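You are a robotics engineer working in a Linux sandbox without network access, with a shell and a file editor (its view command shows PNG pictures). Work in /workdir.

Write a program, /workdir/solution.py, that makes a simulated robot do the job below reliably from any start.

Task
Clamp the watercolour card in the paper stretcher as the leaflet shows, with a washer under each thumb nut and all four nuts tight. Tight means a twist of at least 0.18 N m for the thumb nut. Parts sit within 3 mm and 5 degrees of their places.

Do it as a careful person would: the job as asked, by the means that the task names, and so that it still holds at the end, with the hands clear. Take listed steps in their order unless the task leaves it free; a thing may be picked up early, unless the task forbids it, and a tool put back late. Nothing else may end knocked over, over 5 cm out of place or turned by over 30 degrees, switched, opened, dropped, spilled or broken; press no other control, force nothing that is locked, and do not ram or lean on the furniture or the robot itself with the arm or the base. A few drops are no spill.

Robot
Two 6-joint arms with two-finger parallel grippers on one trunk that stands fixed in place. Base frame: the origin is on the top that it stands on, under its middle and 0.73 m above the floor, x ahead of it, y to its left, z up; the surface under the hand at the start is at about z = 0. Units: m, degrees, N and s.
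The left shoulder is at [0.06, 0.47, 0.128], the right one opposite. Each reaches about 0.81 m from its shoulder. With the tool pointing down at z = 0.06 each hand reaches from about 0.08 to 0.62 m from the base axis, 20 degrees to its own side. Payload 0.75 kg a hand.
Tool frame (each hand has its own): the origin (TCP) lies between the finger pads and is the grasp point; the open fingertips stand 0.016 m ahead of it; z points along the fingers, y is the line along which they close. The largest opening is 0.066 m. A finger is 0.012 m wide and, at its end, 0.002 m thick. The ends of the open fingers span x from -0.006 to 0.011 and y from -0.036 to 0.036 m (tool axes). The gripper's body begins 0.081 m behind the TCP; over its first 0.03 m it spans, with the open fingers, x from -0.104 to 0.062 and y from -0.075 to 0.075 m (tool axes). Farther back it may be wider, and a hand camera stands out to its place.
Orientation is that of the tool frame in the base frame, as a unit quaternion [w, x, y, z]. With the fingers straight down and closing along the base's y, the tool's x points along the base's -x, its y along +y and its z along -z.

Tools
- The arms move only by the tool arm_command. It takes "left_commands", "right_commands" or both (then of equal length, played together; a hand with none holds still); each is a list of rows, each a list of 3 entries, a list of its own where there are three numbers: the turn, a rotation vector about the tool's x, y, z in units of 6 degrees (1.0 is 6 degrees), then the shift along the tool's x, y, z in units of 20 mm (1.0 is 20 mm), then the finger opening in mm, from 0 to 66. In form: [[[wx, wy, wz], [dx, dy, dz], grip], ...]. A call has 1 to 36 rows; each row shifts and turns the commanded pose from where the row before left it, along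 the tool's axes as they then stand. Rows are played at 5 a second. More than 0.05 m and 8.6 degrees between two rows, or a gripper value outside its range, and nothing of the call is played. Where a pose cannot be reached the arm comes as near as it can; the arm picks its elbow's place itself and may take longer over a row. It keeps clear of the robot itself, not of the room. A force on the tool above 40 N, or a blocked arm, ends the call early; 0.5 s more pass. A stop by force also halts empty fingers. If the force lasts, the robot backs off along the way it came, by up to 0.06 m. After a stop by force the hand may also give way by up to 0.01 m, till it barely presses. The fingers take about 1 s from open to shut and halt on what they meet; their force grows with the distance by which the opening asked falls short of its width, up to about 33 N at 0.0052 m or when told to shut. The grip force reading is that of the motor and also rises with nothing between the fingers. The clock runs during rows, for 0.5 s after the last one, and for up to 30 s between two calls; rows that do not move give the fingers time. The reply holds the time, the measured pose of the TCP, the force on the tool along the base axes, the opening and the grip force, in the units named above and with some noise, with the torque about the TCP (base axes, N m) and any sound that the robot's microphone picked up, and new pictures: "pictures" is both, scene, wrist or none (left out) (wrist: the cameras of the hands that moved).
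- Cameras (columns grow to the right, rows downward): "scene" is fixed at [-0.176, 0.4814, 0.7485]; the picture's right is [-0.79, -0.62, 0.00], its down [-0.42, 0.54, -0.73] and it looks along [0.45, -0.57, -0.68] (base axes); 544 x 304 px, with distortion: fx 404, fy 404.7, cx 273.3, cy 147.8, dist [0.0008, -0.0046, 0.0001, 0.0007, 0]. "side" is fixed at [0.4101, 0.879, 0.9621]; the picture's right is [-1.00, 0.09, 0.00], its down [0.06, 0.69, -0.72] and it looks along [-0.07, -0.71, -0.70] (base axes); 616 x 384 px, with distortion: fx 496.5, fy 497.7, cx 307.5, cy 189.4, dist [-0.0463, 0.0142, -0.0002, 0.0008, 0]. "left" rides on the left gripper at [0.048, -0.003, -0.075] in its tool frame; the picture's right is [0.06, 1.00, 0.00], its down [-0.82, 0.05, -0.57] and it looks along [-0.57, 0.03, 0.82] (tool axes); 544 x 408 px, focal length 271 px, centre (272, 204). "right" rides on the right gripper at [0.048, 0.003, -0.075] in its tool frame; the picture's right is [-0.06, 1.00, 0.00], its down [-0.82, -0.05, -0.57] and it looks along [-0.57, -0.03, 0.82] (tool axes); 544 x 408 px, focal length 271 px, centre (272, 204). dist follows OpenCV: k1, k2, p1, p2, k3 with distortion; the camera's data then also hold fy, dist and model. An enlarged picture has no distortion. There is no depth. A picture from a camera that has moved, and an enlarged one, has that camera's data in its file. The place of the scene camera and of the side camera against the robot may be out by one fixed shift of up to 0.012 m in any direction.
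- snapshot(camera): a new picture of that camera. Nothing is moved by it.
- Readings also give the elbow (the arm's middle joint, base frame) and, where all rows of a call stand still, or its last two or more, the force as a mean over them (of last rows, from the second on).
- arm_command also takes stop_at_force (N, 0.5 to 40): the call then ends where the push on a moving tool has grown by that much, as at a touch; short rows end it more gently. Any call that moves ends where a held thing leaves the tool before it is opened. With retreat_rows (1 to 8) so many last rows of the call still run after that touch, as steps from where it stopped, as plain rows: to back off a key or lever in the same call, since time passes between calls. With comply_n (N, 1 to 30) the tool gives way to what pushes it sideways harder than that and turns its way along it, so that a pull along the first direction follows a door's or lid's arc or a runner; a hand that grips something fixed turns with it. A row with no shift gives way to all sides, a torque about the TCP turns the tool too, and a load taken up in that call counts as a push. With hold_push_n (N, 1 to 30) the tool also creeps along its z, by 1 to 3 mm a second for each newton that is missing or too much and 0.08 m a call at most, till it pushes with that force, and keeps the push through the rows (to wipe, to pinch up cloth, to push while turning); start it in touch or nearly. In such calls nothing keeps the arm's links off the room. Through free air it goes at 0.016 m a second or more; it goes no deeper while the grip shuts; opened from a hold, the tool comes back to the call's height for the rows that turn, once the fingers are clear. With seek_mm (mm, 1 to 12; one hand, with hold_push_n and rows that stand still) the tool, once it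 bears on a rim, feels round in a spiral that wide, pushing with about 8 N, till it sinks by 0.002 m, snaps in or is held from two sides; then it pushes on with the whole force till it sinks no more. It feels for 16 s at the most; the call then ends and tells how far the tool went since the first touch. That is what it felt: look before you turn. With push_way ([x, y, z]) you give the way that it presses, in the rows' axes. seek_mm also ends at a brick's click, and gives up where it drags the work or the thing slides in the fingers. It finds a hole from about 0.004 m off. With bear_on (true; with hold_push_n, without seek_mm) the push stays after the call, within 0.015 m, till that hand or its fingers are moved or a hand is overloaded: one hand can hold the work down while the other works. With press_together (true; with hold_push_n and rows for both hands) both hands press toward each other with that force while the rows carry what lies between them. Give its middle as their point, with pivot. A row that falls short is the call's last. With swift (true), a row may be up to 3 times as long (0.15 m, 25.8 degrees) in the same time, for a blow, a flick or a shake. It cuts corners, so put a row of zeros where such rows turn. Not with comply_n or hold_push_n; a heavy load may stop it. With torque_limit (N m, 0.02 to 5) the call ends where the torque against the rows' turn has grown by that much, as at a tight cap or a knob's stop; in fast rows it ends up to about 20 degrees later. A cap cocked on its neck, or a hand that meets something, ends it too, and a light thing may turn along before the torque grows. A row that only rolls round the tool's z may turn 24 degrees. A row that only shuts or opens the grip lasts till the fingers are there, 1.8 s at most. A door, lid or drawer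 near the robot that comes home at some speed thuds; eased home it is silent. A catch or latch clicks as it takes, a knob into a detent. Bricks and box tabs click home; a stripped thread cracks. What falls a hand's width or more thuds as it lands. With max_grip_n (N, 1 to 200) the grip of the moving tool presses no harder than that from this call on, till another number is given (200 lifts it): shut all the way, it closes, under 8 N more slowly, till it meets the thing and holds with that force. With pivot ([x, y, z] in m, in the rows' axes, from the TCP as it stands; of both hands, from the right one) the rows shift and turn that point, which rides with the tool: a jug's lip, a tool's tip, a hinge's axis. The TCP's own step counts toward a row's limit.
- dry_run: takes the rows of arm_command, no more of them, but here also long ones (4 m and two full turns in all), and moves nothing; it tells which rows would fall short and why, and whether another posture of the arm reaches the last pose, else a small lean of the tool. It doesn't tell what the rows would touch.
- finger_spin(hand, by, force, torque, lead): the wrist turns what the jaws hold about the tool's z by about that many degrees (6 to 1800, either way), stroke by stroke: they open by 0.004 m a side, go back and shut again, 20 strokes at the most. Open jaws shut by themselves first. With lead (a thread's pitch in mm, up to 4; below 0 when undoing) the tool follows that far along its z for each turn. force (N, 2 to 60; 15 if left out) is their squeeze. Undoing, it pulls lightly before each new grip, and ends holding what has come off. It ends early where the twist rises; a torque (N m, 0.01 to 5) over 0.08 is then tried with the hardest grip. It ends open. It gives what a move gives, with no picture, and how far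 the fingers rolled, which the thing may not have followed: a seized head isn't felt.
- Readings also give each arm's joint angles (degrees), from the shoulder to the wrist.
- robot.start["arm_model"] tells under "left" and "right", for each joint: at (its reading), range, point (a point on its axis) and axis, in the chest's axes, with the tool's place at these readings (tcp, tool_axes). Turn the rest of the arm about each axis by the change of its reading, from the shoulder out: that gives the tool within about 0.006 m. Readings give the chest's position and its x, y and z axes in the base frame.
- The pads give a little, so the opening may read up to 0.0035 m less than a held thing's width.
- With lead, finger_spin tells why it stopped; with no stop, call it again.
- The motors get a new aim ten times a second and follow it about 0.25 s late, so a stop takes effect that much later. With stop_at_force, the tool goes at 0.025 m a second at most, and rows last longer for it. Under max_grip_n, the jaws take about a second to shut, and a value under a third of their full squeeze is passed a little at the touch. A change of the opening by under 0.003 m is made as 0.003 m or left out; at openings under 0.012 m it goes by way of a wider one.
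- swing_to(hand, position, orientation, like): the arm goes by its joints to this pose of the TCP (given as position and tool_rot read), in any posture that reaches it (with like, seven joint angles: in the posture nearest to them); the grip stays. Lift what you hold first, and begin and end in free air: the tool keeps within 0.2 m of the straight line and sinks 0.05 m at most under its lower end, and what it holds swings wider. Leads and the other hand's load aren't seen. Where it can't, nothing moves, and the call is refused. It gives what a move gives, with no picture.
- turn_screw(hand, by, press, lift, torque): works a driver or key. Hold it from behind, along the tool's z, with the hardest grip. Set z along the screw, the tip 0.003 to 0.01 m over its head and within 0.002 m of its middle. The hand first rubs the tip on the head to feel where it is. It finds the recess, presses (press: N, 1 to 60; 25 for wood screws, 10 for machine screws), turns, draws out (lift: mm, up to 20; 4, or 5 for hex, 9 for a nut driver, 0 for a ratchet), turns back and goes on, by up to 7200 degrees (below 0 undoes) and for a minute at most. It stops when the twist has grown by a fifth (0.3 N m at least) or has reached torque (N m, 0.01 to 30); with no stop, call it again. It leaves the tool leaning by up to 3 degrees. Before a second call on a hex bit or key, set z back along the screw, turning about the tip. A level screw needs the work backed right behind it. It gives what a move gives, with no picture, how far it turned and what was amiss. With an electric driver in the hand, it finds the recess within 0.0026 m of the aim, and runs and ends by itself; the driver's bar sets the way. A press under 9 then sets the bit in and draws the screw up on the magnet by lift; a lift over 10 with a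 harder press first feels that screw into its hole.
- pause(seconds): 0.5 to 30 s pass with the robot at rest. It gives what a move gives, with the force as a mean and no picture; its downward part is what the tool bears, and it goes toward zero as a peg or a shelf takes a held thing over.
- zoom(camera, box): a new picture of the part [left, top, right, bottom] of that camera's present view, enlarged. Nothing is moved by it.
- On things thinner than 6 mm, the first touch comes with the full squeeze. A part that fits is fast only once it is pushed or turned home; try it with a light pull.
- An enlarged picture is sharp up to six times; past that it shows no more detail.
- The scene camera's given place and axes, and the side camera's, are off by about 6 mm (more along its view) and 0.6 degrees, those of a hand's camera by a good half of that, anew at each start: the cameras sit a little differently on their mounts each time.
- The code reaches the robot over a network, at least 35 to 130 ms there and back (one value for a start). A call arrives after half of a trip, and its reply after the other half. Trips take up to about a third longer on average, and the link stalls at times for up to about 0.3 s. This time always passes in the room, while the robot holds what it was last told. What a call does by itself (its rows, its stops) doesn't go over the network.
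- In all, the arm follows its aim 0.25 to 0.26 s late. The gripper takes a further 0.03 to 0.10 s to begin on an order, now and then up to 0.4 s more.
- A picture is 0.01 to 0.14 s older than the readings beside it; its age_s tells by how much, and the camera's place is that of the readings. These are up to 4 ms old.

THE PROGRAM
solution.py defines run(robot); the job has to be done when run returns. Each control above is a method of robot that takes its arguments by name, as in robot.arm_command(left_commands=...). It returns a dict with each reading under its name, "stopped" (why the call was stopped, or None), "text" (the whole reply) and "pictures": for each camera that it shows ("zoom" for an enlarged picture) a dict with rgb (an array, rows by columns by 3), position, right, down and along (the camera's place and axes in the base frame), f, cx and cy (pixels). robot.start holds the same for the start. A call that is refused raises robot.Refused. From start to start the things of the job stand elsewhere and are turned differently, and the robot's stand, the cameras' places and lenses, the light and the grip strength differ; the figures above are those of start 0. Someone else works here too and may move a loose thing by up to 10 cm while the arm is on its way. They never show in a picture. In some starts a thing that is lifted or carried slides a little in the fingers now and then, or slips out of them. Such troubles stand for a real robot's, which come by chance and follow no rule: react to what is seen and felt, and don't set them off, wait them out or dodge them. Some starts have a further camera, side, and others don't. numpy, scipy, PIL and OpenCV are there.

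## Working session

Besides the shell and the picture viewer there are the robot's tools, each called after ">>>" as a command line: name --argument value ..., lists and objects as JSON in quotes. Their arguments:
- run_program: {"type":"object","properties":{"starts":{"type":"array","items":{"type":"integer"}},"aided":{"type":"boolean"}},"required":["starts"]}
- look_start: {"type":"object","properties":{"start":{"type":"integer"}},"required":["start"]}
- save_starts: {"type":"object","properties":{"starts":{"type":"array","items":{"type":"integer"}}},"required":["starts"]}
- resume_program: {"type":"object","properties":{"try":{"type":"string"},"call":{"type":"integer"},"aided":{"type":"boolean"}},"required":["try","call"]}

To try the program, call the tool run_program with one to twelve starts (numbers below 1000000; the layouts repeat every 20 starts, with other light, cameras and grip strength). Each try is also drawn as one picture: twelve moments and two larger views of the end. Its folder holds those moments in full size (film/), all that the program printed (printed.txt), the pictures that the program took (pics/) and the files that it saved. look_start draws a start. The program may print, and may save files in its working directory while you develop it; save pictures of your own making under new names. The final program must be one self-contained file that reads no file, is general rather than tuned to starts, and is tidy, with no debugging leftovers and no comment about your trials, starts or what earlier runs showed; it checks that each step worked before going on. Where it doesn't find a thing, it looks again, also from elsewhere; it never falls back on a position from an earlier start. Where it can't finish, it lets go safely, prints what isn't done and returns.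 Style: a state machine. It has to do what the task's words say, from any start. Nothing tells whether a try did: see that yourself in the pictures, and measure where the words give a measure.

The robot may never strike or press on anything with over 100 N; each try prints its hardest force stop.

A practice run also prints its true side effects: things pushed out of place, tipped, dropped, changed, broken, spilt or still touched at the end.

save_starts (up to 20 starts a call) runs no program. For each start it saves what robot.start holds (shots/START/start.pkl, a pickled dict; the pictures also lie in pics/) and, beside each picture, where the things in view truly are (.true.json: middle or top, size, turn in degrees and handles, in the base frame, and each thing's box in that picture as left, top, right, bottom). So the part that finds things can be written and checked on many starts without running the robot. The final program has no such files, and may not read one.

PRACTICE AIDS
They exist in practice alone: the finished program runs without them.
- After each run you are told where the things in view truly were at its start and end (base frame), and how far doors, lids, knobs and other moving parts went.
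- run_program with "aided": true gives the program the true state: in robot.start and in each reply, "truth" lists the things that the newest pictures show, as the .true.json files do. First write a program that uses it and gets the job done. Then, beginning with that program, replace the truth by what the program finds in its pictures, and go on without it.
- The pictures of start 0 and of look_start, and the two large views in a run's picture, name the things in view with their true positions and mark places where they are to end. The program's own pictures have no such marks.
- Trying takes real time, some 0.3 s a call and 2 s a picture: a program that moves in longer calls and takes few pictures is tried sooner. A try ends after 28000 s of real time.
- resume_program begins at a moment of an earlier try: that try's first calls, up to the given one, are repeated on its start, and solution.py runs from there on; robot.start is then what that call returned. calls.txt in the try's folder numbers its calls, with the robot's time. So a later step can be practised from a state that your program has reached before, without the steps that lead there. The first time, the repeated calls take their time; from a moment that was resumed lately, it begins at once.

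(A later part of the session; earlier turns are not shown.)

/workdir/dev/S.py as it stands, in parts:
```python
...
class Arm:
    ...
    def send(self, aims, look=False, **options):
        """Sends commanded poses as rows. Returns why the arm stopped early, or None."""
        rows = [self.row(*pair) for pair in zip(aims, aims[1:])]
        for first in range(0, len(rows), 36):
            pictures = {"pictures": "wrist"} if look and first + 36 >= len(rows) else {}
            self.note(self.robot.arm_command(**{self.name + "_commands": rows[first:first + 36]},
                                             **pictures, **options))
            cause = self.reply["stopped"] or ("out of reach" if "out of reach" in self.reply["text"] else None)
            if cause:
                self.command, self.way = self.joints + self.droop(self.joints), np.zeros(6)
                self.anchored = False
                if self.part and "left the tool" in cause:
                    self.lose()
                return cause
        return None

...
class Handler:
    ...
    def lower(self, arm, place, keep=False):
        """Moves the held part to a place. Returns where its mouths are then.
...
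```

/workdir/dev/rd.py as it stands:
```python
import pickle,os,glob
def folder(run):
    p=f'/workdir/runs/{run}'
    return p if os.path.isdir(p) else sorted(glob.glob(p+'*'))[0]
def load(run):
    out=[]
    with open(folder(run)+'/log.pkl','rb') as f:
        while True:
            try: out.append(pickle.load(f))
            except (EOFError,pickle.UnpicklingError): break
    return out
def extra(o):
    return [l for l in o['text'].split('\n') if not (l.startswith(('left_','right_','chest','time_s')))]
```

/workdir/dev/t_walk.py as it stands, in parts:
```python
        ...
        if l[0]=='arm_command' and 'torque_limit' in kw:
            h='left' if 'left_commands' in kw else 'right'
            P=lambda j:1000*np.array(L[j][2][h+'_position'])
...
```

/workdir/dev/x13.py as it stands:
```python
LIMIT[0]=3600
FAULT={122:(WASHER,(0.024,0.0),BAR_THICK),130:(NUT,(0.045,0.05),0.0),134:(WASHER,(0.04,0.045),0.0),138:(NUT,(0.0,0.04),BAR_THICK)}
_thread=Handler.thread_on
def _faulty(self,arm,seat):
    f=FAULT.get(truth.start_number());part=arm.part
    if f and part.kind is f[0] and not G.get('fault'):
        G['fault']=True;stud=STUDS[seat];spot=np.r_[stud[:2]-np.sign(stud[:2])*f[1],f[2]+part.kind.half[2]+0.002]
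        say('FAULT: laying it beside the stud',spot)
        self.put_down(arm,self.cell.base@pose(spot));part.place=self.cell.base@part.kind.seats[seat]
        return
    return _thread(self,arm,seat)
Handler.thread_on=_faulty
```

>>> run_program --starts '[101,113,122,130,134,135,138,129]' --aided true

```text
start 101: the program ran to its end; ended at 2613 s after 1230 calls; force stops 0; side effects: none; picture: runs/030_start101/film.png
truly, at the start (base frame, m): watercolour card middle [0.42, 0.172, 0.041], turned -90.0 degrees; long clamp bar middle [0.36, -0.293, 0.02], turned 0.0 degrees; short clamp bar middle [0.314, -0.395, 0.02], turned -170.0 degrees; long clamp bar middle [0.422, -0.532, 0.014], turned 179.0 degrees; short clamp bar middle [0.36, -0.473, 0.02], turned 0.0 degrees; washer middle [0.3, 0.257, 0.022], turned -90.0 degrees; washer middle [0.3, 0.2, 0.022], turned -90.0 degrees; washer middle [0.3, 0.143, 0.022], turned -90.0 degrees; washer middle [0.3, 0.086, 0.022], turned -90.0 degrees; thumb nut middle [0.154, 0.093, 0.008], turned 13.0 degrees; thumb nut middle [0.184, 0.128, 0.012], turned -91.0 degrees; thumb nut middle [0.156, 0.247, 0.008], turned 20.0 degrees; thumb nut middle [0.186, -0.199, 0.012], turned -80.0 degrees; stretcher base middle [0.36, -0.108, 0.041], turned -90.0 degrees; stretcher parts board middle [0.36, -0.108, 0.02], turned -90.0 degrees; brush handle middle [0.33, 0.367, 0.053], turned -90.0 degrees
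truly, at the end (base frame, m): watercolour card middle [0.359, -0.107, 0.035], turned -89.0 degrees; long clamp bar middle [0.275, -0.108, 0.044], turned 91.0 degrees; short clamp bar middle [0.36, -0.22, 0.044], turned -179.0 degrees; long clamp bar middle [0.441, -0.106, 0.044], turned -89.0 degrees; short clamp bar middle [0.356, 0.006, 0.044], turned 1.0 degrees; washer middle [0.442, -0.218, 0.054], turned -156.0 degrees; washer middle [0.278, -0.221, 0.054], turned -151.0 degrees; washer middle [0.438, 0.008, 0.054], turned -68.0 degrees; washer middle [0.275, 0.005, 0.054], turned -99.0 degrees; thumb nut middle [0.274, 0.005, 0.064], turned 59.0 degrees; thumb nut middle [0.442, -0.218, 0.064], turned 142.0 degrees; thumb nut middle [0.438, 0.008, 0.064], turned 136.0 degrees; thumb nut middle [0.278, -0.221, 0.064], turned -102.0 degrees; brush handle middle [0.33, 0.367, 0.053], turned -90.0 degrees; water pot middle [0.33, 0.447, 0.036], turned -90.0 degrees; brush head middle [0.25, 0.367, 0.041], turned -90.0 degrees
The card is clamped, and all four thumb nuts are tight.

start 113: the program ran to its end; ended at 2181 s after 1019 calls; force stops 0; side effects: none; picture: runs/030_start113/film.png
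truly, at the start (base frame, m): watercolour card middle [0.42, 0.222, 0.041], turned -90.0 degrees; long clamp bar middle [0.316, -0.257, 0.02], turned -179.0 degrees; short clamp bar middle [0.36, -0.363, 0.02], turned 0.0 degrees; long clamp bar middle [0.36, -0.303, 0.02], turned 0.0 degrees; short clamp bar middle [0.355, -0.464, 0.02], turned -6.0 degrees; washer middle [0.3, 0.307, 0.022], turned -90.0 degrees; washer middle [0.3, 0.25, 0.022], turned -90.0 degrees; washer middle [0.3, 0.193, 0.022], turned -90.0 degrees; washer middle [0.3, 0.136, 0.022], turned -90.0 degrees; thumb nut middle [0.175, 0.268, 0.008], turned 100.0 degrees; thumb nut middle [0.181, 0.311, 0.008], turned -16.0 degrees; thumb nut middle [0.154, 0.191, 0.008], turned 60.0 degrees; thumb nut middle [0.187, -0.102, 0.012], turned 100.0 degrees; stretcher base middle [0.36, -0.058, 0.041], turned -90.0 degrees; stretcher parts board middle [0.36, -0.058, 0.02], turned -90.0 degrees; brush handle middle [0.33, 0.417, 0.053], turned -90.0 degrees
truly, at the end (base frame, m): watercolour card middle [0.358, -0.058, 0.035], turned -91.0 degrees; long clamp bar middle [0.276, -0.057, 0.044], turned -91.0 degrees; short clamp bar middle [0.356, -0.172, 0.044], turned -1.0 degrees; long clamp bar middle [0.441, -0.06, 0.044], turned 89.0 degrees; short clamp bar middle [0.362, 0.055, 0.044], turned 179.0 degrees; washer middle [0.437, -0.174, 0.054], turned -121.0 degrees; washer middle [0.273, -0.17, 0.054], turned -114.0 degrees; washer middle [0.444, 0.052, 0.054], turned -92.0 degrees; washer middle [0.279, 0.056, 0.054], turned -108.0 degrees; thumb nut middle [0.443, 0.052, 0.064], turned 75.0 degrees; thumb nut middle [0.438, -0.174, 0.064], turned -153.0 degrees; thumb nut middle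 [0.279, 0.056, 0.064], turned 43.0 degrees; thumb nut middle [0.274, -0.17, 0.064], turned 174.0 degrees; brush handle middle [0.33, 0.417, 0.053], turned -90.0 degrees; brush head middle [0.25, 0.417, 0.041], turned -90.0 degrees; water pot middle [0.33, 0.497, 0.036], turned -90.0 degrees
The card is clamped, and all four thumb nuts are tight.

start 122: the program ran to its end; ended at 2385 s after 1223 calls; force stops 0; side effects: none; picture: runs/030_start122/film.png
truly, at the start (base frame, m): watercolour card middle [0.42, 0.222, 0.041], turned -90.0 degrees; long clamp bar middle [0.36, -0.243, 0.02], turned 0.0 degrees; short clamp bar middle [0.36, -0.363, 0.02], turned 0.0 degrees; long clamp bar middle [0.36, -0.303, 0.02], turned 0.0 degrees; short clamp bar middle [0.333, -0.484, 0.018], turned 108.0 degrees; washer middle [0.3, 0.307, 0.022], turned -90.0 degrees; washer middle [0.3, 0.25, 0.022], turned -90.0 degrees; washer middle [0.3, 0.193, 0.022], turned -90.0 degrees; washer middle [0.3, 0.136, 0.022], turned -90.0 degrees; thumb nut middle [0.435, 0.103, 0.02], turned -85.0 degrees; thumb nut middle [0.19, 0.3, 0.012], turned 138.0 degrees; thumb nut middle [0.18, 0.222, 0.008], turned -142.0 degrees; thumb nut middle [0.189, -0.082, 0.012], turned -118.0 degrees; stretcher base middle [0.36, -0.058, 0.041], turned -90.0 degrees; stretcher parts board middle [0.36, -0.058, 0.02], turned -90.0 degrees; brush handle middle [0.33, 0.417, 0.053], turned -90.0 degrees
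truly, at the end (base frame, m): watercolour card middle [0.359, -0.059, 0.035], turned -91.0 degrees; long clamp bar middle [0.277, -0.058, 0.044], turned 89.0 degrees; short clamp bar middle [0.357, -0.173, 0.044], turned -1.0 degrees; long clamp bar middle [0.442, -0.061, 0.044], turned 89.0 degrees; short clamp bar middle [0.36, 0.054, 0.044], turned 179.0 degrees; washer middle [0.438, -0.173, 0.054], turned -176.0 degrees; washer middle [0.276, -0.171, 0.054], turned -84.0 degrees; washer middle [0.442, 0.052, 0.054], turned -92.0 degrees; washer middle [0.278, 0.055, 0.054], turned -71.0 degrees; thumb nut middle [0.443, 0.053, 0.064], turned -102.0 degrees; thumb nut middle [0.275, -0.171, 0.064], turned -138.0 degrees; thumb nut middle [0.439, -0.173, 0.064], turned -49.0 degrees; thumb nut middle [0.279, 0.055, 0.064], turned 162.0 degrees; brush handle middle [0.33, 0.417, 0.053], turned -90.0 degrees; brush head middle [0.25, 0.417, 0.041], turned -90.0 degrees; water pot middle [0.33, 0.497, 0.036], turned -90.0 degrees
The card is clamped, and all four thumb nuts are tight.

start 130: the program ran to its end; ended at 2482 s after 1163 calls; force stops 0; side effects: none; picture: runs/030_start130/film.png
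truly, at the start (base frame, m): watercolour card middle [0.42, 0.222, 0.041], turned -90.0 degrees; long clamp bar middle [0.36, -0.243, 0.02], turned 0.0 degrees; short clamp bar middle [0.425, -0.363, 0.02], turned -4.0 degrees; long clamp bar middle [0.36, -0.303, 0.02], turned 0.0 degrees; short clamp bar middle [0.414, -0.501, 0.008], turned -180.0 degrees; washer middle [0.3, 0.307, 0.022], turned -90.0 degrees; washer middle [0.3, 0.25, 0.022], turned -90.0 degrees; washer middle [0.3, 0.193, 0.022], turned -90.0 degrees; washer middle [0.3, 0.136, 0.022], turned -90.0 degrees; thumb nut middle [0.172, 0.053, 0.008], turned -5.0 degrees; thumb nut middle [0.183, 0.119, 0.012], turned 89.0 degrees; thumb nut middle [0.144, 0.133, 0.008], turned 176.0 degrees; thumb nut middle [0.262, 0.175, 0.02], turned -176.0 degrees; stretcher base middle [0.36, -0.058, 0.041], turned -90.0 degrees; stretcher parts board middle [0.36, -0.058, 0.02], turned -90.0 degrees; brush handle middle [0.33, 0.417, 0.053], turned -90.0 degrees
truly, at the end (base frame, m): watercolour card middle [0.359, -0.059, 0.035], turned -90.0 degrees; long clamp bar middle [0.275, -0.059, 0.044], turned 90.0 degrees; short clamp bar middle [0.357, -0.173, 0.044], turned 0.0 degrees; long clamp bar middle [0.441, -0.06, 0.044], turned 89.0 degrees; short clamp bar middle [0.358, 0.054, 0.044], turned -1.0 degrees; washer middle [0.439, -0.173, 0.054], turned 176.0 degrees; washer middle [0.275, -0.172, 0.054], turned -165.0 degrees; washer middle [0.441, 0.053, 0.054], turned -91.0 degrees; washer middle [0.277, 0.055, 0.054], turned -84.0 degrees; thumb nut middle [0.277, 0.055, 0.064], turned 120.0 degrees; thumb nut middle [0.441, 0.053, 0.064], turned 31.0 degrees; thumb nut middle [0.275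, -0.171, 0.064], turned 146.0 degrees; thumb nut middle [0.439, -0.173, 0.064], turned 134.0 degrees; brush handle middle [0.33, 0.417, 0.053], turned -90.0 degrees; brush head middle [0.25, 0.417, 0.041], turned -90.0 degrees; water pot middle [0.33, 0.497, 0.036], turned -90.0 degrees
The card is clamped, and all four thumb nuts are tight.

start 134: the program ran to its end; ended at 2483 s after 1286 calls; force stops 0; side effects: none; picture: runs/030_start134/film.png
truly, at the start (base frame, m): watercolour card middle [0.42, 0.222, 0.041], turned -90.0 degrees; long clamp bar middle [0.36, -0.243, 0.02], turned 0.0 degrees; short clamp bar middle [0.329, -0.497, 0.008], turned 171.0 degrees; long clamp bar middle [0.35, -0.337, 0.02], turned 6.0 degrees; short clamp bar middle [0.283, -0.411, 0.02], turned -174.0 degrees; washer middle [0.3, 0.307, 0.022], turned -90.0 degrees; washer middle [0.3, 0.25, 0.022], turned -90.0 degrees; washer middle [0.3, 0.193, 0.022], turned -90.0 degrees; washer middle [0.3, 0.136, 0.022], turned -90.0 degrees; thumb nut middle [0.217, 0.153, 0.02], turned 1.0 degrees; thumb nut middle [0.502, 0.044, 0.02], turned -101.0 degrees; thumb nut middle [0.189, 0.331, 0.01], turned -110.0 degrees; thumb nut middle [0.21, 0.107, 0.02], turned 150.0 degrees; stretcher base middle [0.36, -0.058, 0.041], turned -90.0 degrees; stretcher parts board middle [0.36, -0.058, 0.02], turned -90.0 degrees; brush handle middle [0.33, 0.417, 0.053], turned -90.0 degrees
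truly, at the end (base frame, m): watercolour card middle [0.355, -0.062, 0.035], turned -90.0 degrees; long clamp bar middle [0.276, -0.059, 0.044], turned 90.0 degrees; short clamp bar middle [0.358, 0.054, 0.044], turned 180.0 degrees; long clamp bar middle [0.44, -0.06, 0.044], turned 90.0 degrees; short clamp bar middle [0.357, -0.173, 0.044], turned 180.0 degrees; washer middle [0.439, -0.172, 0.054], turned -141.0 degrees; washer middle [0.276, -0.172, 0.054], turned -98.0 degrees; washer middle [0.44, 0.053, 0.054], turned -91.0 degrees; washer middle [0.277, 0.054, 0.054], turned -130.0 degrees; thumb nut middle [0.276, -0.172, 0.064], turned -93.0 degrees; thumb nut middle [0.276, 0.054, 0.064], turned -160.0 degrees; thumb nut middle [0.44, -0.172, 0.064], turned -73.0 degrees; thumb nut middle [0.44, 0.054, 0.064], turned 158.0 degrees; brush handle middle [0.33, 0.417, 0.053], turned -90.0 degrees; brush head middle [0.25, 0.417, 0.041], turned -90.0 degrees; water pot middle [0.33, 0.497, 0.036], turned -90.0 degrees
The card is clamped, and all four thumb nuts are tight.

start 135: the program ran to its end; ended at 2254 s after 1021 calls; force stops 0; side effects: none; picture: runs/030_start135/film.png
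truly, at the start (base frame, m): watercolour card middle [0.42, 0.222, 0.041], turned -90.0 degrees; long clamp bar middle [0.409, -0.489, 0.015], turned -171.0 degrees; short clamp bar middle [0.339, -0.38, 0.02], turned -180.0 degrees; long clamp bar middle [0.296, -0.301, 0.02], turned -1.0 degrees; short clamp bar middle [0.36, -0.423, 0.02], turned 0.0 degrees; washer middle [0.3, 0.307, 0.022], turned -90.0 degrees; washer middle [0.3, 0.25, 0.022], turned -90.0 degrees; washer middle [0.3, 0.193, 0.022], turned -90.0 degrees; washer middle [0.3, 0.136, 0.022], turned -90.0 degrees; thumb nut middle [0.493, 0.1, 0.02], turned -65.0 degrees; thumb nut middle [0.159, 0.241, 0.008], turned 177.0 degrees; thumb nut middle [0.184, 0.06, 0.008], turned 80.0 degrees; thumb nut middle [0.162, 0.175, 0.008], turned -144.0 degrees; stretcher base middle [0.36, -0.058, 0.041], turned -90.0 degrees; stretcher parts board middle [0.36, -0.058, 0.02], turned -90.0 degrees; brush handle middle [0.33, 0.417, 0.053], turned -90.0 degrees
truly, at the end (base frame, m): watercolour card middle [0.355, -0.059, 0.035], turned -90.0 degrees; long clamp bar middle [0.441, -0.06, 0.044], turned -90.0 degrees; short clamp bar middle [0.359, -0.173, 0.044], turned 180.0 degrees; long clamp bar middle [0.277, -0.058, 0.044], turned 90.0 degrees; short clamp bar middle [0.358, 0.054, 0.044], turned 180.0 degrees; washer middle [0.276, -0.171, 0.054], turned -139.0 degrees; washer middle [0.44, -0.173, 0.054], turned -127.0 degrees; washer middle [0.441, 0.054, 0.054], turned -90.0 degrees; washer middle [0.276, 0.054, 0.054], turned -86.0 degrees; thumb nut middle [0.441, 0.053, 0.064], turned -85.0 degrees; thumb nut middle [0.276, -0.172, 0.064], turned 115.0 degrees; thumb nut middle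 [0.277, 0.054, 0.064], turned -19.0 degrees; thumb nut middle [0.44, -0.173, 0.064], turned -167.0 degrees; brush handle middle [0.33, 0.417, 0.053], turned -90.0 degrees; brush head middle [0.25, 0.417, 0.041], turned -90.0 degrees; water pot middle [0.33, 0.497, 0.036], turned -90.0 degrees
The card is clamped, and all four thumb nuts are tight.

start 138: the program ran to its end; ended at 2139 s after 998 calls; force stops 0; side effects: none; picture: runs/030_start138/film.png
truly, at the start (base frame, m): watercolour card middle [0.42, 0.222, 0.041], turned -90.0 degrees; long clamp bar middle [0.36, -0.243, 0.02], turned 0.0 degrees; short clamp bar middle [0.312, -0.366, 0.02], turned 176.0 degrees; long clamp bar middle [0.36, -0.303, 0.02], turned 0.0 degrees; short clamp bar middle [0.355, -0.491, 0.015], turned 17.0 degrees; washer middle [0.3, 0.307, 0.022], turned -90.0 degrees; washer middle [0.3, 0.25, 0.022], turned -90.0 degrees; washer middle [0.3, 0.193, 0.022], turned -90.0 degrees; washer middle [0.3, 0.136, 0.022], turned -90.0 degrees; thumb nut middle [0.177, 0.333, 0.008], turned 17.0 degrees; thumb nut middle [0.176, 0.226, 0.008], turned 3.0 degrees; thumb nut middle [0.189, -0.049, 0.011], turned -173.0 degrees; thumb nut middle [0.226, 0.021, 0.02], turned -149.0 degrees; stretcher base middle [0.36, -0.058, 0.041], turned -90.0 degrees; stretcher parts board middle [0.36, -0.058, 0.02], turned -90.0 degrees; brush handle middle [0.33, 0.417, 0.053], turned -90.0 degrees
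truly, at the end (base frame, m): watercolour card middle [0.36, -0.056, 0.035], turned -90.0 degrees; long clamp bar middle [0.276, -0.057, 0.044], turned 90.0 degrees; short clamp bar middle [0.358, -0.17, 0.044], turned 180.0 degrees; long clamp bar middle [0.441, -0.057, 0.044], turned 90.0 degrees; short clamp bar middle [0.359, 0.056, 0.044], turned 180.0 degrees; washer middle [0.44, -0.17, 0.054], turned -156.0 degrees; washer middle [0.276, -0.169, 0.054], turned -144.0 degrees; washer middle [0.441, 0.056, 0.054], turned -69.0 degrees; washer middle [0.278, 0.057, 0.054], turned -87.0 degrees; thumb nut middle [0.441, 0.056, 0.064], turned -95.0 degrees; thumb nut middle [0.277, 0.057, 0.064], turned -54.0 degrees; thumb nut middle [0.44, -0.17, 0.064], turned 135.0 degrees; thumb nut middle [0.276, -0.169, 0.064], turned 97.0 degrees; brush handle middle [0.33, 0.417, 0.053], turned -90.0 degrees; brush head middle [0.25, 0.417, 0.041], turned -90.0 degrees; water pot middle [0.33, 0.497, 0.036], turned -90.0 degrees
The card is clamped, and all four thumb nuts are tight.

start 129: the program ran to its end; ended at 2118 s after 944 calls; force stops 0; side effects: none; picture: runs/030_start129/film.png
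truly, at the start (base frame, m): watercolour card middle [0.42, 0.172, 0.041], turned -90.0 degrees; long clamp bar middle [0.36, -0.293, 0.02], turned 0.0 degrees; short clamp bar middle [0.467, -0.401, 0.02], turned -176.0 degrees; long clamp bar middle [0.36, -0.353, 0.02], turned 0.0 degrees; short clamp bar middle [0.322, -0.541, 0.017], turned 74.0 degrees; washer middle [0.3, 0.257, 0.022], turned -90.0 degrees; washer middle [0.3, 0.2, 0.022], turned -90.0 degrees; washer middle [0.3, 0.143, 0.022], turned -90.0 degrees; washer middle [0.3, 0.086, 0.022], turned -90.0 degrees; thumb nut middle [0.246, 0.163, 0.02], turned 5.0 degrees; thumb nut middle [0.171, 0.272, 0.008], turned 121.0 degrees; thumb nut middle [0.184, 0.025, 0.012], turned 85.0 degrees; thumb nut middle [0.186, -0.053, 0.012], turned -91.0 degrees; stretcher base middle [0.36, -0.108, 0.041], turned -90.0 degrees; stretcher parts board middle [0.36, -0.108, 0.02], turned -90.0 degrees; brush handle middle [0.33, 0.367, 0.053], turned -90.0 degrees
truly, at the end (base frame, m): watercolour card middle [0.36, -0.107, 0.036], turned -92.0 degrees; long clamp bar middle [0.276, -0.105, 0.045], turned 89.0 degrees; short clamp bar middle [0.356, -0.22, 0.044], turned 179.0 degrees; long clamp bar middle [0.441, -0.109, 0.044], turned 89.0 degrees; short clamp bar middle [0.361, 0.006, 0.045], turned 179.0 degrees; washer middle [0.275, -0.218, 0.055], turned 69.0 degrees; washer middle [0.438, -0.222, 0.054], turned 53.0 degrees; washer middle [0.444, 0.004, 0.055], turned -75.0 degrees; washer middle [0.28, 0.008, 0.055], turned -86.0 degrees; thumb nut middle [0.444, 0.004, 0.065], turned -1.0 degrees; thumb nut middle [0.438, -0.222, 0.064], turned -41.0 degrees; thumb nut middle [0.28,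 0.008, 0.065], turned -137.0 degrees; thumb nut middle [0.248, -0.405, 0.024], turned -1.0 degrees; brush handle middle [0.33, 0.367, 0.053], turned -90.0 degrees; water pot middle [0.33, 0.447, 0.036], turned -90.0 degrees; brush head middle [0.25, 0.367, 0.041], turned -90.0 degrees
Not done: 1 x thumb nut (the right arm was stopped: out of reach)
```

```bash
cd /workdir; cp -r dev/src dev/src_030
for k in 101 113 122 130 134 135 138 129; do echo == $k; grep -n "TROUBLE\|FAULT\|^END" runs/030_start$k/out.txt | cut -c1-140; done; cd dev; cat t_card.py; python3 t_card.py 030_start135 030_start134 2>&1 | cut -c1-1500
```

```text
== 101
114:TROUBLE the right arm was stopped on its way
686:TROUBLE the thumb nut cannot be put there as it is held
697:TROUBLE a thumb nut is not where it was seen
786:TROUBLE the fingers missed a thumb nut
823:TROUBLE the fingers missed a thumb nut
872:TROUBLE the fingers missed a thumb nut
1000:END [] 6
== 113
559:TROUBLE the fingers missed a thumb nut
590:TROUBLE the fingers missed a thumb nut
853:END [] 2
== 122
251:FAULT: laying it beside the stud [-0.06  0.11  0.02]
259:TROUBLE the washer is not at its place
922:TROUBLE the fingers missed a thumb nut
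953:TROUBLE the fingers missed a thumb nut
979:END [] 3
== 130
425:FAULT: laying it beside the stud [-0.04  0.06  0.01]
433:TROUBLE the thumb nut is not at its place
525:TROUBLE the fingers missed a thumb nut
556:TROUBLE the fingers missed a thumb nut
587:TROUBLE the fingers missed a thumb nut
618:TROUBLE the fingers missed a thumb nut
986:END [] 5
== 134
267:TROUBLE the short bar is not where it should be in the fingers
279:TROUBLE the short bar has been moved
288:TROUBLE the short bar has been moved
398:TROUBLE the short bar is not all the way down
507:FAULT: laying it beside the stud [-0.04  0.07  0.  ]
515:TROUBLE the washer is not at its place
962:TROUBLE the fingers missed a thumb nut
1135:END [] 6
== 135
109:TROUBLE the long bar has been moved
203:TROUBLE the right arm was stopped: stopped in row 5 (right hand): the held thing left the tool; the commanded pose is now the measured o
637:TROUBLE the thumb nut has been moved
858:TROUBLE the fingers missed a thumb nut
926:END [] 4
== 138
479:FAULT: laying it beside the stud [-0.08  0.07  0.03]
487:TROUBLE the thumb nut is not at its place
869:END [] 1
== 129
599:TROUBLE the right arm was stopped: out of reach
821:TROUBLE the right arm was stopped: out of reach
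830:TROUBLE the right arm was stopped: out of reach
839:TROUBLE the right arm was stopped: out of reach
848:TROUBLE the right arm was stopped: out of reach
857:TROUBLE the right arm was stopped: out of reach
867:TROUBLE the right arm was stopped: out of reach
876:TROUBLE the right arm was stopped: out of reach
879:END [('thumb nut', False)] 8
from rd import *
import sys,numpy as np,re
for pat in sys.argv[1:]:
  for d in sorted(glob.glob(f'/workdir/runs/{pat}*')):
    run=d.split('/')[-1];H=[];ex=None
    st=[];kind=''
    for l in open(d+'/out.txt'):
        m=re.match(r'\[(\d+) .*?\] (\w+) ?(\w*)',l)
        if m:
            kind=m.group(3) or kind;st.append((int(m.group(1)),m.group(2)[:4]+'-'+kind[:4]))
    with open(d+'/log.pkl','rb') as f:
        i=-1
        while True:
            try: name,k,o=pickle.load(f);i+=1
            except Exception: break
            T={t['name']:t for t in o.get('truth') or []}
            if 'watercolour card' in T and 'stretcher base' in T:
                c,b=T['watercolour card'],T['stretcher base'];ex=(c,b)
                if c['centre'][2]<.0365 and abs(c['centre'][0]-.36)<.02:
                    e=np.round(1000*np.subtract(c['centre'],b['centre'])[:2]).astype(int)
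                    if not H or np.abs(H[-1][1]-e).max()>=1:H.append((i,e,[s for n,s in st if n<i][-1]))
    print(run,' '.join(f'{i}{s}({e[0]},{e[1]})' for i,e,s in H[:1]+[b for a,b in zip(H,H[1:]) if 'thum' not in b[2]][:8]+H[-1:]))
print(ex)
030_start135 56SEAT-card(-2,0) 65NUDG-card(-1,1) 66NUDG-card(0,2) 67NUDG-card(1,3) 70NUDG-card(1,2) 77NUDG-card(1,3) 80NUDG-card(1,2) 82NUDG-card(-1,-1) 88NUDG-card(0,0) 957TIGH-thum(-3,0)
030_start134 59SEAT-card(-2,2) 67NUDG-card(-1,2) 73NUDG-card(-1,1) 79NUDG-card(-1,2) 80NUDG-card(0,2) 85NUDG-card(0,0) 203SEAT-shor(0,-1) 381SEAT-shor(0,0) 385SEAT-shor(-1,-1) 1051TIGH-thum(-3,-3)
({'name': 'watercolour card', 'centre': [0.355, -0.062, 0.035], 'size': [0.21, 0.148, 0.002], 'yaw': -90.0, 'tilt': 0, 'foot_top_z': [0.034, 0.036]}, {'name': 'stretcher base', 'centre': [0.358, -0.059, 0.041], 'size': [0.26, 0.2, 0.057], 'yaw': -90.0, 'tilt': 0, 'foot_top_z': [0.012, 0.069]})
```

```bash
cd /workdir/dev; cat > t_cardmove.py <<'EOF'
from rd import *
import sys,numpy as np
run,lo,hi=sys.argv[1],int(sys.argv[2]),int(sys.argv[3])
with open(f'/workdir/runs/{run}/log.pkl','rb') as f:
    i=-1
    while i<hi:
        try: name,k,o=pickle.load(f);i+=1
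        except Exception: break
        if i<lo: continue
        T={t['name']:t for t in o.get('truth') or []}
        h='left' if 'left_commands' in k or k.get('hand')=='left' else 'right'
        rows=k.get(h+'_commands',[])
        s=f"{i} {name[:5]} {h[0]} n={len(rows)} turn={6*sum(r[0][2] for r in rows):.0f} g={rows[-1][2] if rows else 0:.0f} pos={np.round(1000*np.array(o[h+'_position']),1)} F={o[h+'_force']} Tz={o[h+'_ft_torque'][2]} gap={1000*o[h+'_finger_gap']:.1f} {(o['stopped'] or '')[:20]}"
        for n in('watercolour card','stretcher base'):
            if n in T: s+=f" | {n[-4:]} {[int(round(1000*c)) for c in T[n]['centre']]} {T[n]['yaw']:.0f} t{T[n]['tilt']}"
        if 'sound' in o['text'].lower() : s+=' SOUND '+o['text'][o['text'].lower().index('sound'):][:60].replace('\n',' ')
        print(s)
EOF
python3 t_cardmove.py 030_start135 940 966; echo; python3 t_cardmove.py 030_start134 1036 1058
```

```text
940 arm_c r n=1 turn=1 g=37 pos=[ 441.7 -171.9   74.7] F=[0.7, 0.7, -0.1] Tz=-0.02 gap=37.4  | card [356, -59, 35] -90 t0 | base [359, -59, 41] -90 t0
941 arm_c r n=2 turn=0 g=0 pos=[ 442.3 -173.2   74.6] F=[2.6, 0.6, 0.3] Tz=0.05 gap=25.2  | card [356, -59, 35] -90 t0 | base [359, -59, 41] -90 t0
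942 arm_c r n=2 turn=0 g=37 pos=[ 442.4 -173.3   74.7] F=[2.1, 0.6, 0.2] Tz=0.05 gap=37.0  | card [356, -59, 35] -90 t0 | base [359, -59, 41] -90 t0
943 arm_c r n=2 turn=-0 g=37 pos=[ 440.6 -174.5   75.5] F=[7.6, 5.2, -0.8] Tz=0.05 gap=37.0  | card [356, -59, 35] -90 t0 | base [359, -59, 41] -90 t0
944 arm_c r n=2 turn=-0 g=37 pos=[ 440.6 -174.    76.4] F=[-6.0, -5.9, -0.3] Tz=0.02 gap=37.0  | card [356, -59, 35] -90 t0 | base [359, -59, 41] -90 t0
945 arm_c r n=1 turn=0 g=37 pos=[ 440.1 -174.3   76.5] F=[-3.6, -3.5, -1.5] Tz=0.01 gap=37.0  | card [356, -59, 35] -90 t0 | base [359, -59, 41] -90 t0
946 arm_c r n=2 turn=0 g=0 pos=[ 440.3 -173.2   76.6] F=[1.7, 0.1, 0.5] Tz=0.01 gap=25.2  | card [356, -59, 35] -90 t0 | base [359, -59, 41] -90 t0
947 arm_c r n=26 turn=290 g=0 pos=[ 441.1 -175.2   76.1] F=[-0.2, -0.3, 0.3] Tz=0.1 gap=25.2  | card [356, -59, 35] -90 t0 | base [359, -59, 41] -90 t0
948 arm_c r n=1 turn=0 g=0 pos=[ 441.1 -175.2   76.1] F=[1.1, 0.1, -0.8] Tz=0.07 gap=25.2  | card [356, -59, 35] -90 t0 | base [359, -59, 41] -90 t0
949 arm_c r n=2 turn=-0 g=0 pos=[ 441.3 -175.1   76.1] F=[-10.3, -8.7, 0.3] Tz=0.01 gap=25.2  | card [356, -59, 35] -90 t0 | base [359, -59, 41] -90 t0
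950 arm_c r n=2 turn=0 g=0 pos=[ 443.1 -173.7   76.3] F=[-7.0, -6.0, 2.0] Tz=0.04 gap=25.2  | card [356, -59, 35] -90 t0 | base [359, -59, 41] -90 t0
951 arm_c r n=2 turn=0 g=37 pos=[ 445.4 -171.7   76.1] F=[-4.9, -3.6, -0.7] Tz=0.02 gap=37.0  | card [357, -59, 35] -90 t0 | base [359, -59, 41] -90 t0
952 arm_c r n=3 turn=0 g=37 pos=[ 448.1 -169.4   91.6] F=[-1.7, -0.3, -3.1] Tz=-0.06 gap=37.0  | card [357, -59, 35] -90 t0 | base [359, -59, 41] -90 t0
953 arm_c r n=16 turn=-291 g=37 pos=[ 449.4 -168.3   93.8] F=[3.4, 2.9, -1.4] Tz=-0.08 gap=37.0  | card [357, -59, 35] -90 t0 | base [359, -59, 41] -90 t0
954 arm_c r n=2 turn=0 g=37 pos=[ 443.5 -171.    77.2] F=[0.3, 1.2, 2.1] Tz=0.13 gap=37.0  | card [357, -59, 35] -90 t0 | base [359, -59, 41] -90 t0
955 arm_c r n=2 turn=-0 g=37 pos=[ 442.9 -171.2   75.1] F=[1.8, 2.0, 2.8] Tz=0.06 gap=37.0  | card [357, -59, 35] -90 t0 | base [359, -59, 41] -90 t0
956 arm_c r n=1 turn=0 g=37 pos=[ 443.2 -171.3   74.6] F=[1.5, 0.9, 0.6] Tz=0.01 gap=37.0  | card [357, -59, 35] -90 t0 | base [359, -59, 41] -90 t0
957 arm_c r n=2 turn=0 g=0 pos=[ 443.7 -172.3   74.7] F=[-2.5, -1.9, 0.4] Tz=0.07 gap=24.4  | card [356, -59, 35] -90 t0 | base [359, -59, 41] -90 t0
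958 arm_c r n=2 turn=0 g=37 pos=[ 442.9 -172.5   74.9] F=[-2.1, -1.7, -2.2] Tz=0.05 gap=37.4  | card [356, -59, 35] -90 t0 | base [359, -59, 41] -90 t0
959 arm_c r n=1 turn=0 g=37 pos=[ 442.9 -172.5   75. ] F=[-0.6, -1.7, -0.6] Tz=0.0 gap=37.4  | card [356, -59, 35] -90 t0 | base [359, -59, 41] -90 t0
960 arm_c r n=2 turn=0 g=0 pos=[ 443.8 -172.    75. ] F=[-0.5, -0.8, -0.3] Tz=0.02 gap=24.4  | card [356, -59, 35] -90 t0 | base [359, -59, 41] -90 t0
961 arm_c r n=2 turn=0 g=37 pos=[ 443.2 -172.4   74.8] F=[0.6, 0.5, 0.6] Tz=0.02 gap=37.4  | card [356, -59, 35] -90 t0 | base [359, -59, 41] -90 t0
962 arm_c r n=1 turn=-0 g=37 pos=[ 443.7 -172.1   74.8] F=[3.3, 2.0, 0.7] Tz=0.05 gap=37.4  | card [356, -59, 35] -90 t0 | base [359, -59, 41] -90 t0
963 arm_c r n=2 turn=0 g=0 pos=[ 443.7 -172.3   74.8] F=[4.8, 2.9, 1.3] Tz=0.04 gap=24.1  | card [356, -59, 35] -90 t0 | base [359, -59, 41] -90 t0
964 arm_c r n=2 turn=0 g=37 pos=[ 443.6 -172.    75.1] F=[3.7, 2.8, 1.0] Tz=0.05 gap=37.0  | card [356, -59, 35] -90 t0 | base [359, -59, 41] -90 t0
965 arm_c r n=2 turn=-0 g=37 pos=[ 441.7 -172.7   73.5] F=[6.5, 5.9, -0.4] Tz=0.07 gap=37.0  | card [356, -59, 35] -90 t0 | base [359, -59, 41] -90 t0
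966 arm_c r n=1 turn=0 g=37 pos=[ 442.  -172.4   73.5] F=[0.9, 1.7, 0.4] Tz=0.01 gap=37.0  | card [356, -59, 35] -90 t0 | base [359, -59, 41] -90 t0

1036 arm_c r n=26 turn=290 g=0 pos=[ 277.2 -176.1   80.6] F=[1.1, -0.3, -0.1] Tz=0.1 gap=23.5  | card [355, -60, 35] -90 t0 | base [358, -57, 41] -90 t0
1037 arm_c r n=1 turn=0 g=0 pos=[ 277.2 -176.1   80.6] F=[0.9, 0.2, 0.3] Tz=0.15 gap=23.5  | card [355, -60, 35] -90 t0 | base [358, -57, 41] -90 t0
1038 arm_c r n=2 turn=-0 g=0 pos=[ 277.2 -176.    80.6] F=[-1.1, -0.7, -0.2] Tz=-0.03 gap=23.5  | card [355, -60, 35] -90 t0 | base [358, -57, 41] -90 t0
1039 arm_c r n=2 turn=0 g=0 pos=[ 277.3 -176.    80.6] F=[-2.7, -0.9, 0.7] Tz=-0.08 gap=23.5  | card [355, -60, 35] -90 t0 | base [358, -57, 41] -90 t0
1040 arm_c r n=2 turn=0 g=37 pos=[ 278.3 -176.9   80.8] F=[-1.4, -1.9, -0.3] Tz=-0.05 gap=37.4  | card [355, -60, 35] -90 t0 | base [358, -57, 41] -90 t0
1041 arm_c r n=3 turn=-0 g=37 pos=[ 278.  -178.    95.5] F=[-0.3, -0.2, -3.7] Tz=-0.03 gap=37.4  | card [355, -60, 35] -90 t0 | base [358, -57, 41] -90 t0
1042 arm_c r n=16 turn=-291 g=37 pos=[ 280.  -177.9   97.9] F=[2.0, 2.6, -0.9] Tz=-0.01 gap=37.4  | card [355, -60, 35] -90 t0 | base [358, -57, 41] -90 t0
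1043 arm_c r n=2 turn=1 g=37 pos=[ 276.5 -175.    79.6] F=[0.9, 1.2, 3.6] Tz=0.08 gap=37.4  | card [355, -60, 35] -90 t0 | base [358, -57, 41] -90 t0
1044 arm_c r n=2 turn=-0 g=37 pos=[ 275.9 -175.7   78.9] F=[5.0, 5.0, -1.8] Tz=-0.05 gap=37.4  | card [355, -60, 35] -90 t0 | base [358, -57, 41] -90 t0
1045 arm_c r n=1 turn=0 g=37 pos=[ 275.7 -175.7   78.9] F=[-2.2, -1.1, 0.3] Tz=-0.06 gap=37.4  | card [355, -60, 35] -90 t0 | base [358, -57, 41] -90 t0
1046 arm_c r n=2 turn=0 g=0 pos=[ 275.6 -175.9   79. ] F=[-0.3, -1.5, 0.6] Tz=0.01 gap=25.2  | card [355, -60, 35] -90 t0 | base [358, -57, 41] -90 t0
1047 arm_c r n=26 turn=290 g=0 pos=[ 277.1 -174.3   78.5] F=[2.6, 2.3, -0.5] Tz=0.1 gap=23.5  | card [355, -60, 35] -90 t0 | base [358, -57, 41] -90 t0
1048 arm_c r n=1 turn=0 g=0 pos=[ 277.1 -174.3   78.4] F=[1.8, 1.6, 0.1] Tz=0.1 gap=23.5  | card [355, -60, 35] -90 t0 | base [358, -57, 41] -90 t0
1049 arm_c r n=2 turn=-1 g=0 pos=[ 277.1 -174.2   78.4] F=[-2.7, -1.7, 0.6] Tz=-0.1 gap=23.5  | card [355, -60, 35] -90 t0 | base [358, -57, 41] -90 t0
1050 arm_c r n=2 turn=0 g=0 pos=[ 277.3 -174.4   78.4] F=[-3.9, -2.0, -0.6] Tz=-0.12 gap=23.5  | card [355, -60, 35] -90 t0 | base [358, -58, 41] -90 t0
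1051 arm_c r n=2 turn=0 g=37 pos=[ 279.3 -175.3   79.3] F=[-2.3, -2.9, -0.8] Tz=-0.07 gap=37.4  | card [356, -61, 35] -90 t0 | base [359, -58, 41] -90 t0
1052 arm_c r n=3 turn=-0 g=37 pos=[ 280.1 -177.4   93.7] F=[-1.3, -0.1, -3.2] Tz=-0.1 gap=37.4  | card [356, -61, 35] -90 t0 | base [359, -58, 41] -90 t0
1053 arm_c r n=16 turn=-289 g=37 pos=[ 282.  -176.9   97. ] F=[1.8, 2.2, -1.8] Tz=-0.04 gap=37.4  | card [356, -61, 35] -90 t0 | base [359, -58, 41] -90 t0
1054 arm_c r n=2 turn=1 g=37 pos=[ 276.7 -174.8   79. ] F=[0.7, 0.5, 2.1] Tz=0.04 gap=37.4  | card [356, -61, 35] -90 t0 | base [359, -58, 41] -90 t0
1055 arm_c r n=2 turn=-1 g=37 pos=[ 276.7 -174.8   78.9] F=[3.8, 3.8, -0.1] Tz=-0.07 gap=37.4  | card [356, -61, 35] -90 t0 | base [359, -58, 41] -90 t0
1056 arm_c r n=2 turn=1 g=37 pos=[ 277.2 -176.7   78.7] F=[3.7, 5.3, 0.2] Tz=0.08 gap=37.4  | card [356, -61, 35] -90 t0 | base [359, -58, 41] -90 t0
1057 arm_c r n=1 turn=-0 g=37 pos=[ 276.8 -177.1   78.7] F=[-0.4, 1.5, -1.7] Tz=-0.07 gap=37.4  | card [356, -61, 35] -90 t0 | base [359, -58, 41] -90 t0
1058 arm_c r n=2 turn=0 g=0 pos=[ 277.2 -176.1   78.8] F=[0.8, 1.5, 0.1] Tz=-0.03 gap=25.2  | card [356, -61, 35] -90 t0 | base [359, -58, 41] -90 t0
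```

```bash
cd /workdir; sed -n 585,603p runs/030_start129/out.txt | cut -c1-200; echo ...; sed -n 800,832p runs/030_start129/out.txt | cut -c1-200; echo; sed -n 535,592p runs/030_start113/out.txt | cut -c1-170
```

```text
   at grasp [ 0.13 -0.05 -0.17  0.06  0.55  0.6 ] [-0.1  1.8  2.1]
   check thumb nut 0.70 0.52 [-0.01 -0.49 -0.01 -0.26  0.16  0.16]     TRUE err [-0.5  0.9  0.4]  tilt 91/90 [0.186, -0.053, 0.012] #577
   shut gap 23.2
   grip thumb nut 0.85 0.94 0.82 [ 0.01 -1.86 -0.2  -0.71 -0.01 -0.38] gap 23.2
   lifted TRUE err [-0.3  0.3 -0.5]  tilt 92/90 [0.186, -0.054, 0.04] #579
[579 t=1326 r=883 c=121] PUT_DOWN 
   grip thumb nut 0.85 0.95 0.91 [-0.28  0.77  0.26  0.47 -0.08 -0.55] gap 23.2
   put down TRUE err [-1.   0.   0.3]  tilt 90/88 [0.249, -0.405, 0.026] #582
[585 t=1338 r=889 c=121] INSPECT thumb nut [ 245. -406.   26.]
   inspect thumb nut [ 244.87 -406.66   23.9 ] tilt 91 0.90 [0.88 0.88]
[587 t=1347 r=895 c=123] PLAN 
   move right cost 41 seat None pitch 40 [ 0.68  0.   10.42] [ 244.44 -406.35   21.58]
[587 t=1347 r=895 c=124] TAKE 
   check thumb nut 0.84 0.75 [-0.11  0.    0.05  0.25  0.05 -1.44]     TRUE err [ 0.  -0.6 -0.6]  tilt 91/90 [0.248, -0.405, 0.024] #589
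TROUBLE the right arm was stopped: out of reach
[590 t=1361 r=900 c=124] RECOVER 
[592 t=1363 r=900 c=124] CHOOSE 
[592 t=1363 r=900 c=124] INSPECT thumb nut [240. 162.  20.]
   inspect thumb nut [239.28 162.16  21.56] tilt 0 0.91 [0.92 0.9 ]
...
      centred [ 0.11 -0.2  11.21] [8.  4.  0.1] 868
      shut [ 1.31 -0.21 -0.31] gap 24.3
   stroke stopped in row 17 (right hand): the torque grew by the amoun gap 23.4 [-0.1  0.5 -0.2] -0.27 0.07     TRUE err [-0.8 -0.2 11.8]  tilt 180/0 [0.438, -0.222, 0.064] #871
      nut 0.79 [-0.48  0.01 12.78]     TRUE err [-0.1 -0.5 -1.2]  tilt 1/0 [0.438, -0.222, 0.064] #872
      drawn [ 4.11  1.5  -0.  ] [0.27 0.24 0.01] [-12.7  -7.6   4.5]
      nut 0.82 [ 6.7   3.09 27.47]     TRUE err [-0.  -0.6 -0.8]  tilt 1/0 [0.438, -0.222, 0.064] #878
      centred [ 3.05  0.39 12.09] [ 0.6 -0.9  1.9] 880
      shut [-0.09 -0.93  0.16] gap 23.4
   pull [0.   0.16 0.22 0.22 0.26 0.41 0.36] friction 0.07 [ 1.07 -0.94  0.04] gap 23.4     TRUE err [ 2.4  1.2 10.9]  tilt 180/0 [0.438, -0.222, 0.064] #888
      nut 0.78 [ 2.94 -0.02 12.01]     TRUE err [-0.2 -0.2 -0.8]  tilt 1/0 [0.438, -0.222, 0.064] #889
      drawn [ 4.22  1.21 -0.  ] [ 0.47 -0.07 -0.14] [-12.3  -7.4   2.3]
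[893 t=1942 r=1372 c=141] VERIFY 
   base 0.63 0.38 213 [ 0.    0.   -1.56 -3.52 -0.76 -0.04]
   seated? 0.87 0.79 2 [ 0.1  -0.06 -0.    0.13 -0.29 -1.47]     TRUE err [ 0.  -0.2 -1.3]  tilt 0/0 [0.438, -0.222, 0.064] #895
[895 t=1948 r=1374 c=141] CHOOSE 
[895 t=1948 r=1374 c=141] INSPECT thumb nut [ 245. -407.   23.]
   inspect thumb nut [ 244.2  -405.93   24.06] tilt 90 0.86 [0.83 0.88]
[897 t=1959 r=1379 c=143] PLAN 
   move right cost 41 seat None pitch 40 [ 0.68  0.   10.42] [ 244.33 -385.89   21.6 ]
[897 t=1959 r=1380 c=143] TAKE 
   check thumb nut 0.83 0.74 [ 0.11 -0.    0.25  0.99 -0.46 -1.51]     TRUE err [ 0.1 -0.3 -0.7]  tilt 90/90 [0.248, -0.405, 0.024] #899
TROUBLE the right arm was stopped: out of reach
[900 t=1973 r=1384 c=143] RECOVER 
[902 t=1975 r=1384 c=143] CHOOSE 
[902 t=1975 r=1384 c=143] INSPECT thumb nut [ 245. -406.   23.]
   inspect thumb nut [ 244.68 -406.48   23.67] tilt 91 0.84 [0.89 0.81]
[904 t=1981 r=1388 c=145] PLAN 
   move right cost 43 seat None pitch 40 [ 0.68  0.   10.42] [ 274.66 -366.39   21.6 ]
[904 t=1981 r=1388 c=145] TAKE 
   check thumb nut 0.86 0.77 [-0.14  0.   -0.06  0.52  0.15 -1.36]     TRUE err [ 0.1 -0.3 -0.5]  tilt 91/90 [0.248, -0.405, 0.024] #905
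TROUBLE the right arm was stopped: out of reach
[906 t=1991 r=1391 c=146] RECOVER 
[908 t=1993 r=1391 c=146] CHOOSE 

   seated? 0.85 0.81 2 [ 0.84 -0.52  0.    0.98 -0.1   6.54]     TRUE err [-0.5  1.1  1.3]  tilt 1/0 [0.277, 0.054, 0.07] #532
[532 t=1206 r=799 c=105] TIGHTEN 
   stance left cost 0 lean 0
      nut 0.91 [-0.87 -0.12 38.93]     TRUE err [-1.6  0.6  0.3]  tilt 1/0 [0.277, 0.054, 0.07] #534
      centred [ 0.17 -0.62  9.47] [ 3.1 -7.2 -0.4] 536
      shut [-0.3   0.88 -0.65] gap 23.4
   stroke  gap 23.4 [-1.   1.2 -0.2] 0.04 0.07     TRUE err [-0.8  1.3 11. ]  tilt 180/0 [0.277, 0.054, 0.071] #539
      nut 0.86 [ 0.14 -0.1  11.13]     TRUE err [-1.4 -0.6  0.2]  tilt 1/0 [0.277, 0.054, 0.071] #540
      drawn [ 2.37  1.55 -0.  ] [-0.23  0.15  0.4 ] [-0.1 -2.3 -2.1]
      nut 0.90 [ 2.56  9.04 30.32]     TRUE err [-1.7  0.2 -0.1]  tilt 1/0 [0.277, 0.054, 0.07] #545
      centred [ 2.05  8.28 25.71] [-1.2  1.7 -0.7] 547
      shut [ 1.21  9.28 14.9 ] gap 0.0
      nut 0.91 [ 2.22  8.07 26.8 ]     TRUE err [-1.7  0.4 -0.2]  tilt 1/0 [0.277, 0.054, 0.07] #550
      centred [ 1.56  8.23 25.83] [-1.1  2.5 -1.5] 553
      shut [ 0.56  9.23 15.6 ] gap 0.0
      nut 0.91 [ 1.73  7.97 27.32]     TRUE err [-1.8  0.3 -0.3]  tilt 1/0 [0.277, 0.054, 0.07] #556
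      centred [ 1.33  7.93 25.65] [ 0.6  0.2 -0.3] 558
      shut [ 1.2   8.69 14.75] gap 0.0
      nut 0.89 [ 1.52  7.21 26.45]     TRUE err [-1.6  0.1 -0.3]  tilt 1/0 [0.277, 0.054, 0.07] #561
      centred [ 1.69  6.8  25.87] [-1.5  2.7 -1.7] 563
      shut [ 0.55  8.07 14.55] gap 0.0
      nut 0.91 [ 1.57  6.72 26.24]     TRUE err [-1.8  0.3 -0.3]  tilt 1/0 [0.277, 0.054, 0.07] #566
      centred [ 1.47  6.4  26.14] [-2.   4.6 -1. ] 568
      shut [-0.15  7.87 15.39] gap 0.0
TROUBLE the fingers missed a thumb nut
[571 t=1271 r=834 c=106] RECOVER 
[572 t=1272 r=834 c=106] RELOCATE 
   refound base 0.77 0.64 884 [ 0.    0.   -0.16  0.9  -0.37  0.06]
[574 t=1280 r=838 c=108] CHOOSE 
[574 t=1280 r=838 c=108] VERIFY 
   base 0.66 0.54 358 [-0.   -0.    0.04 -1.59  0.35 -0.16]
   seated? 0.86 0.85 2 [-0.07 -0.07 -0.    1.12 -0.79  5.81]     TRUE err [-0.8  0.5  0.5]  tilt 0/0 [0.277, 0.054, 0.07] #576
[576 t=1289 r=841 c=109] TIGHTEN 
   stance left cost 0 lean 0
      nut 0.92 [ 0.2  -0.01 37.17]     TRUE err [-1.9  0.1  0.3]  tilt 0/0 [0.277, 0.054, 0.07] #578
      centred [1.   0.21 9.74] [ 3.9 -6.5 -0.6] 580
      shut [-0.47  1.14 -1.7 ] gap 25.2
   stroke  gap 23.4 [ 1.6 -2.   0.5] 0.07 0.08     TRUE err [ 0.9  0.6 10.7]  tilt 180/0 [0.277, 0.054, 0.069] #583
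      nut 0.86 [-1.98 -0.16 10.41]     TRUE err [-1.2 -0.3  0.4]  tilt 0/0 [0.277, 0.054, 0.069] #584
      drawn [ 2.19  1.27 -0.  ] [-0.45 -0.09  0.19] [-0.2 -3.5  0.6]
      nut 0.88 [-1.27 10.97 28.99]     TRUE err [-1.8  0.7  0.5]  tilt 0/0 [0.277, 0.054, 0.069] #589
      centred [-0.16 10.4  25.7 ] [-0.6  1.1 -0.4] 591
      shut [-0.42 11.5  14.45] gap 0.0
      nut 0.90 [-0.68 10.97 26.24]     TRUE err [-1.9  0.9  0.6]  tilt 0/0 [0.277, 0.054, 0.069] #594
      centred [-0.18  9.06 25.51] [-1.5  2.5 -1. ] 597
      shut [ 0.1   9.94 14.14] gap 0.0
      nut 0.91 [-0.74  8.55 25.96]     TRUE err [-1.9  0.6  0.5]  tilt 0/0 [0.277, 0.054, 0.069] #600
      centred [-0.67  7.82 25.8 ] [-2.7  4.5 -1.8] 603
      shut [-0.89  9.58 15.21] gap 0.0
      nut 0.92 [-1.86  8.41 26.69]     TRUE err [-1.8  0.7  0.6]  tilt 0/0 [0.277, 0.054, 0.069] #606
      centred [-1.3   7.37 25.34] [ 0.6  2.2 -0.6] 608
      shut [-2.08  8.93 13.77] gap 0.0
      nut 0.90 [-1.23  7.95 25.71]     TRUE err [-1.9  0.5  0.5]  tilt 0/0 [0.277, 0.054, 0.069] #611
      centred [-0.26  6.48 25.41] [-0.6  0.1 -1. ] 613
      shut [-0.69  6.89 14.15] gap 0.0
TROUBLE the fingers missed a thumb nut
[616 t=1355 r=882 c=110] RECOVER 
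[617 t=1357 r=883 c=110] RELOCATE 
```

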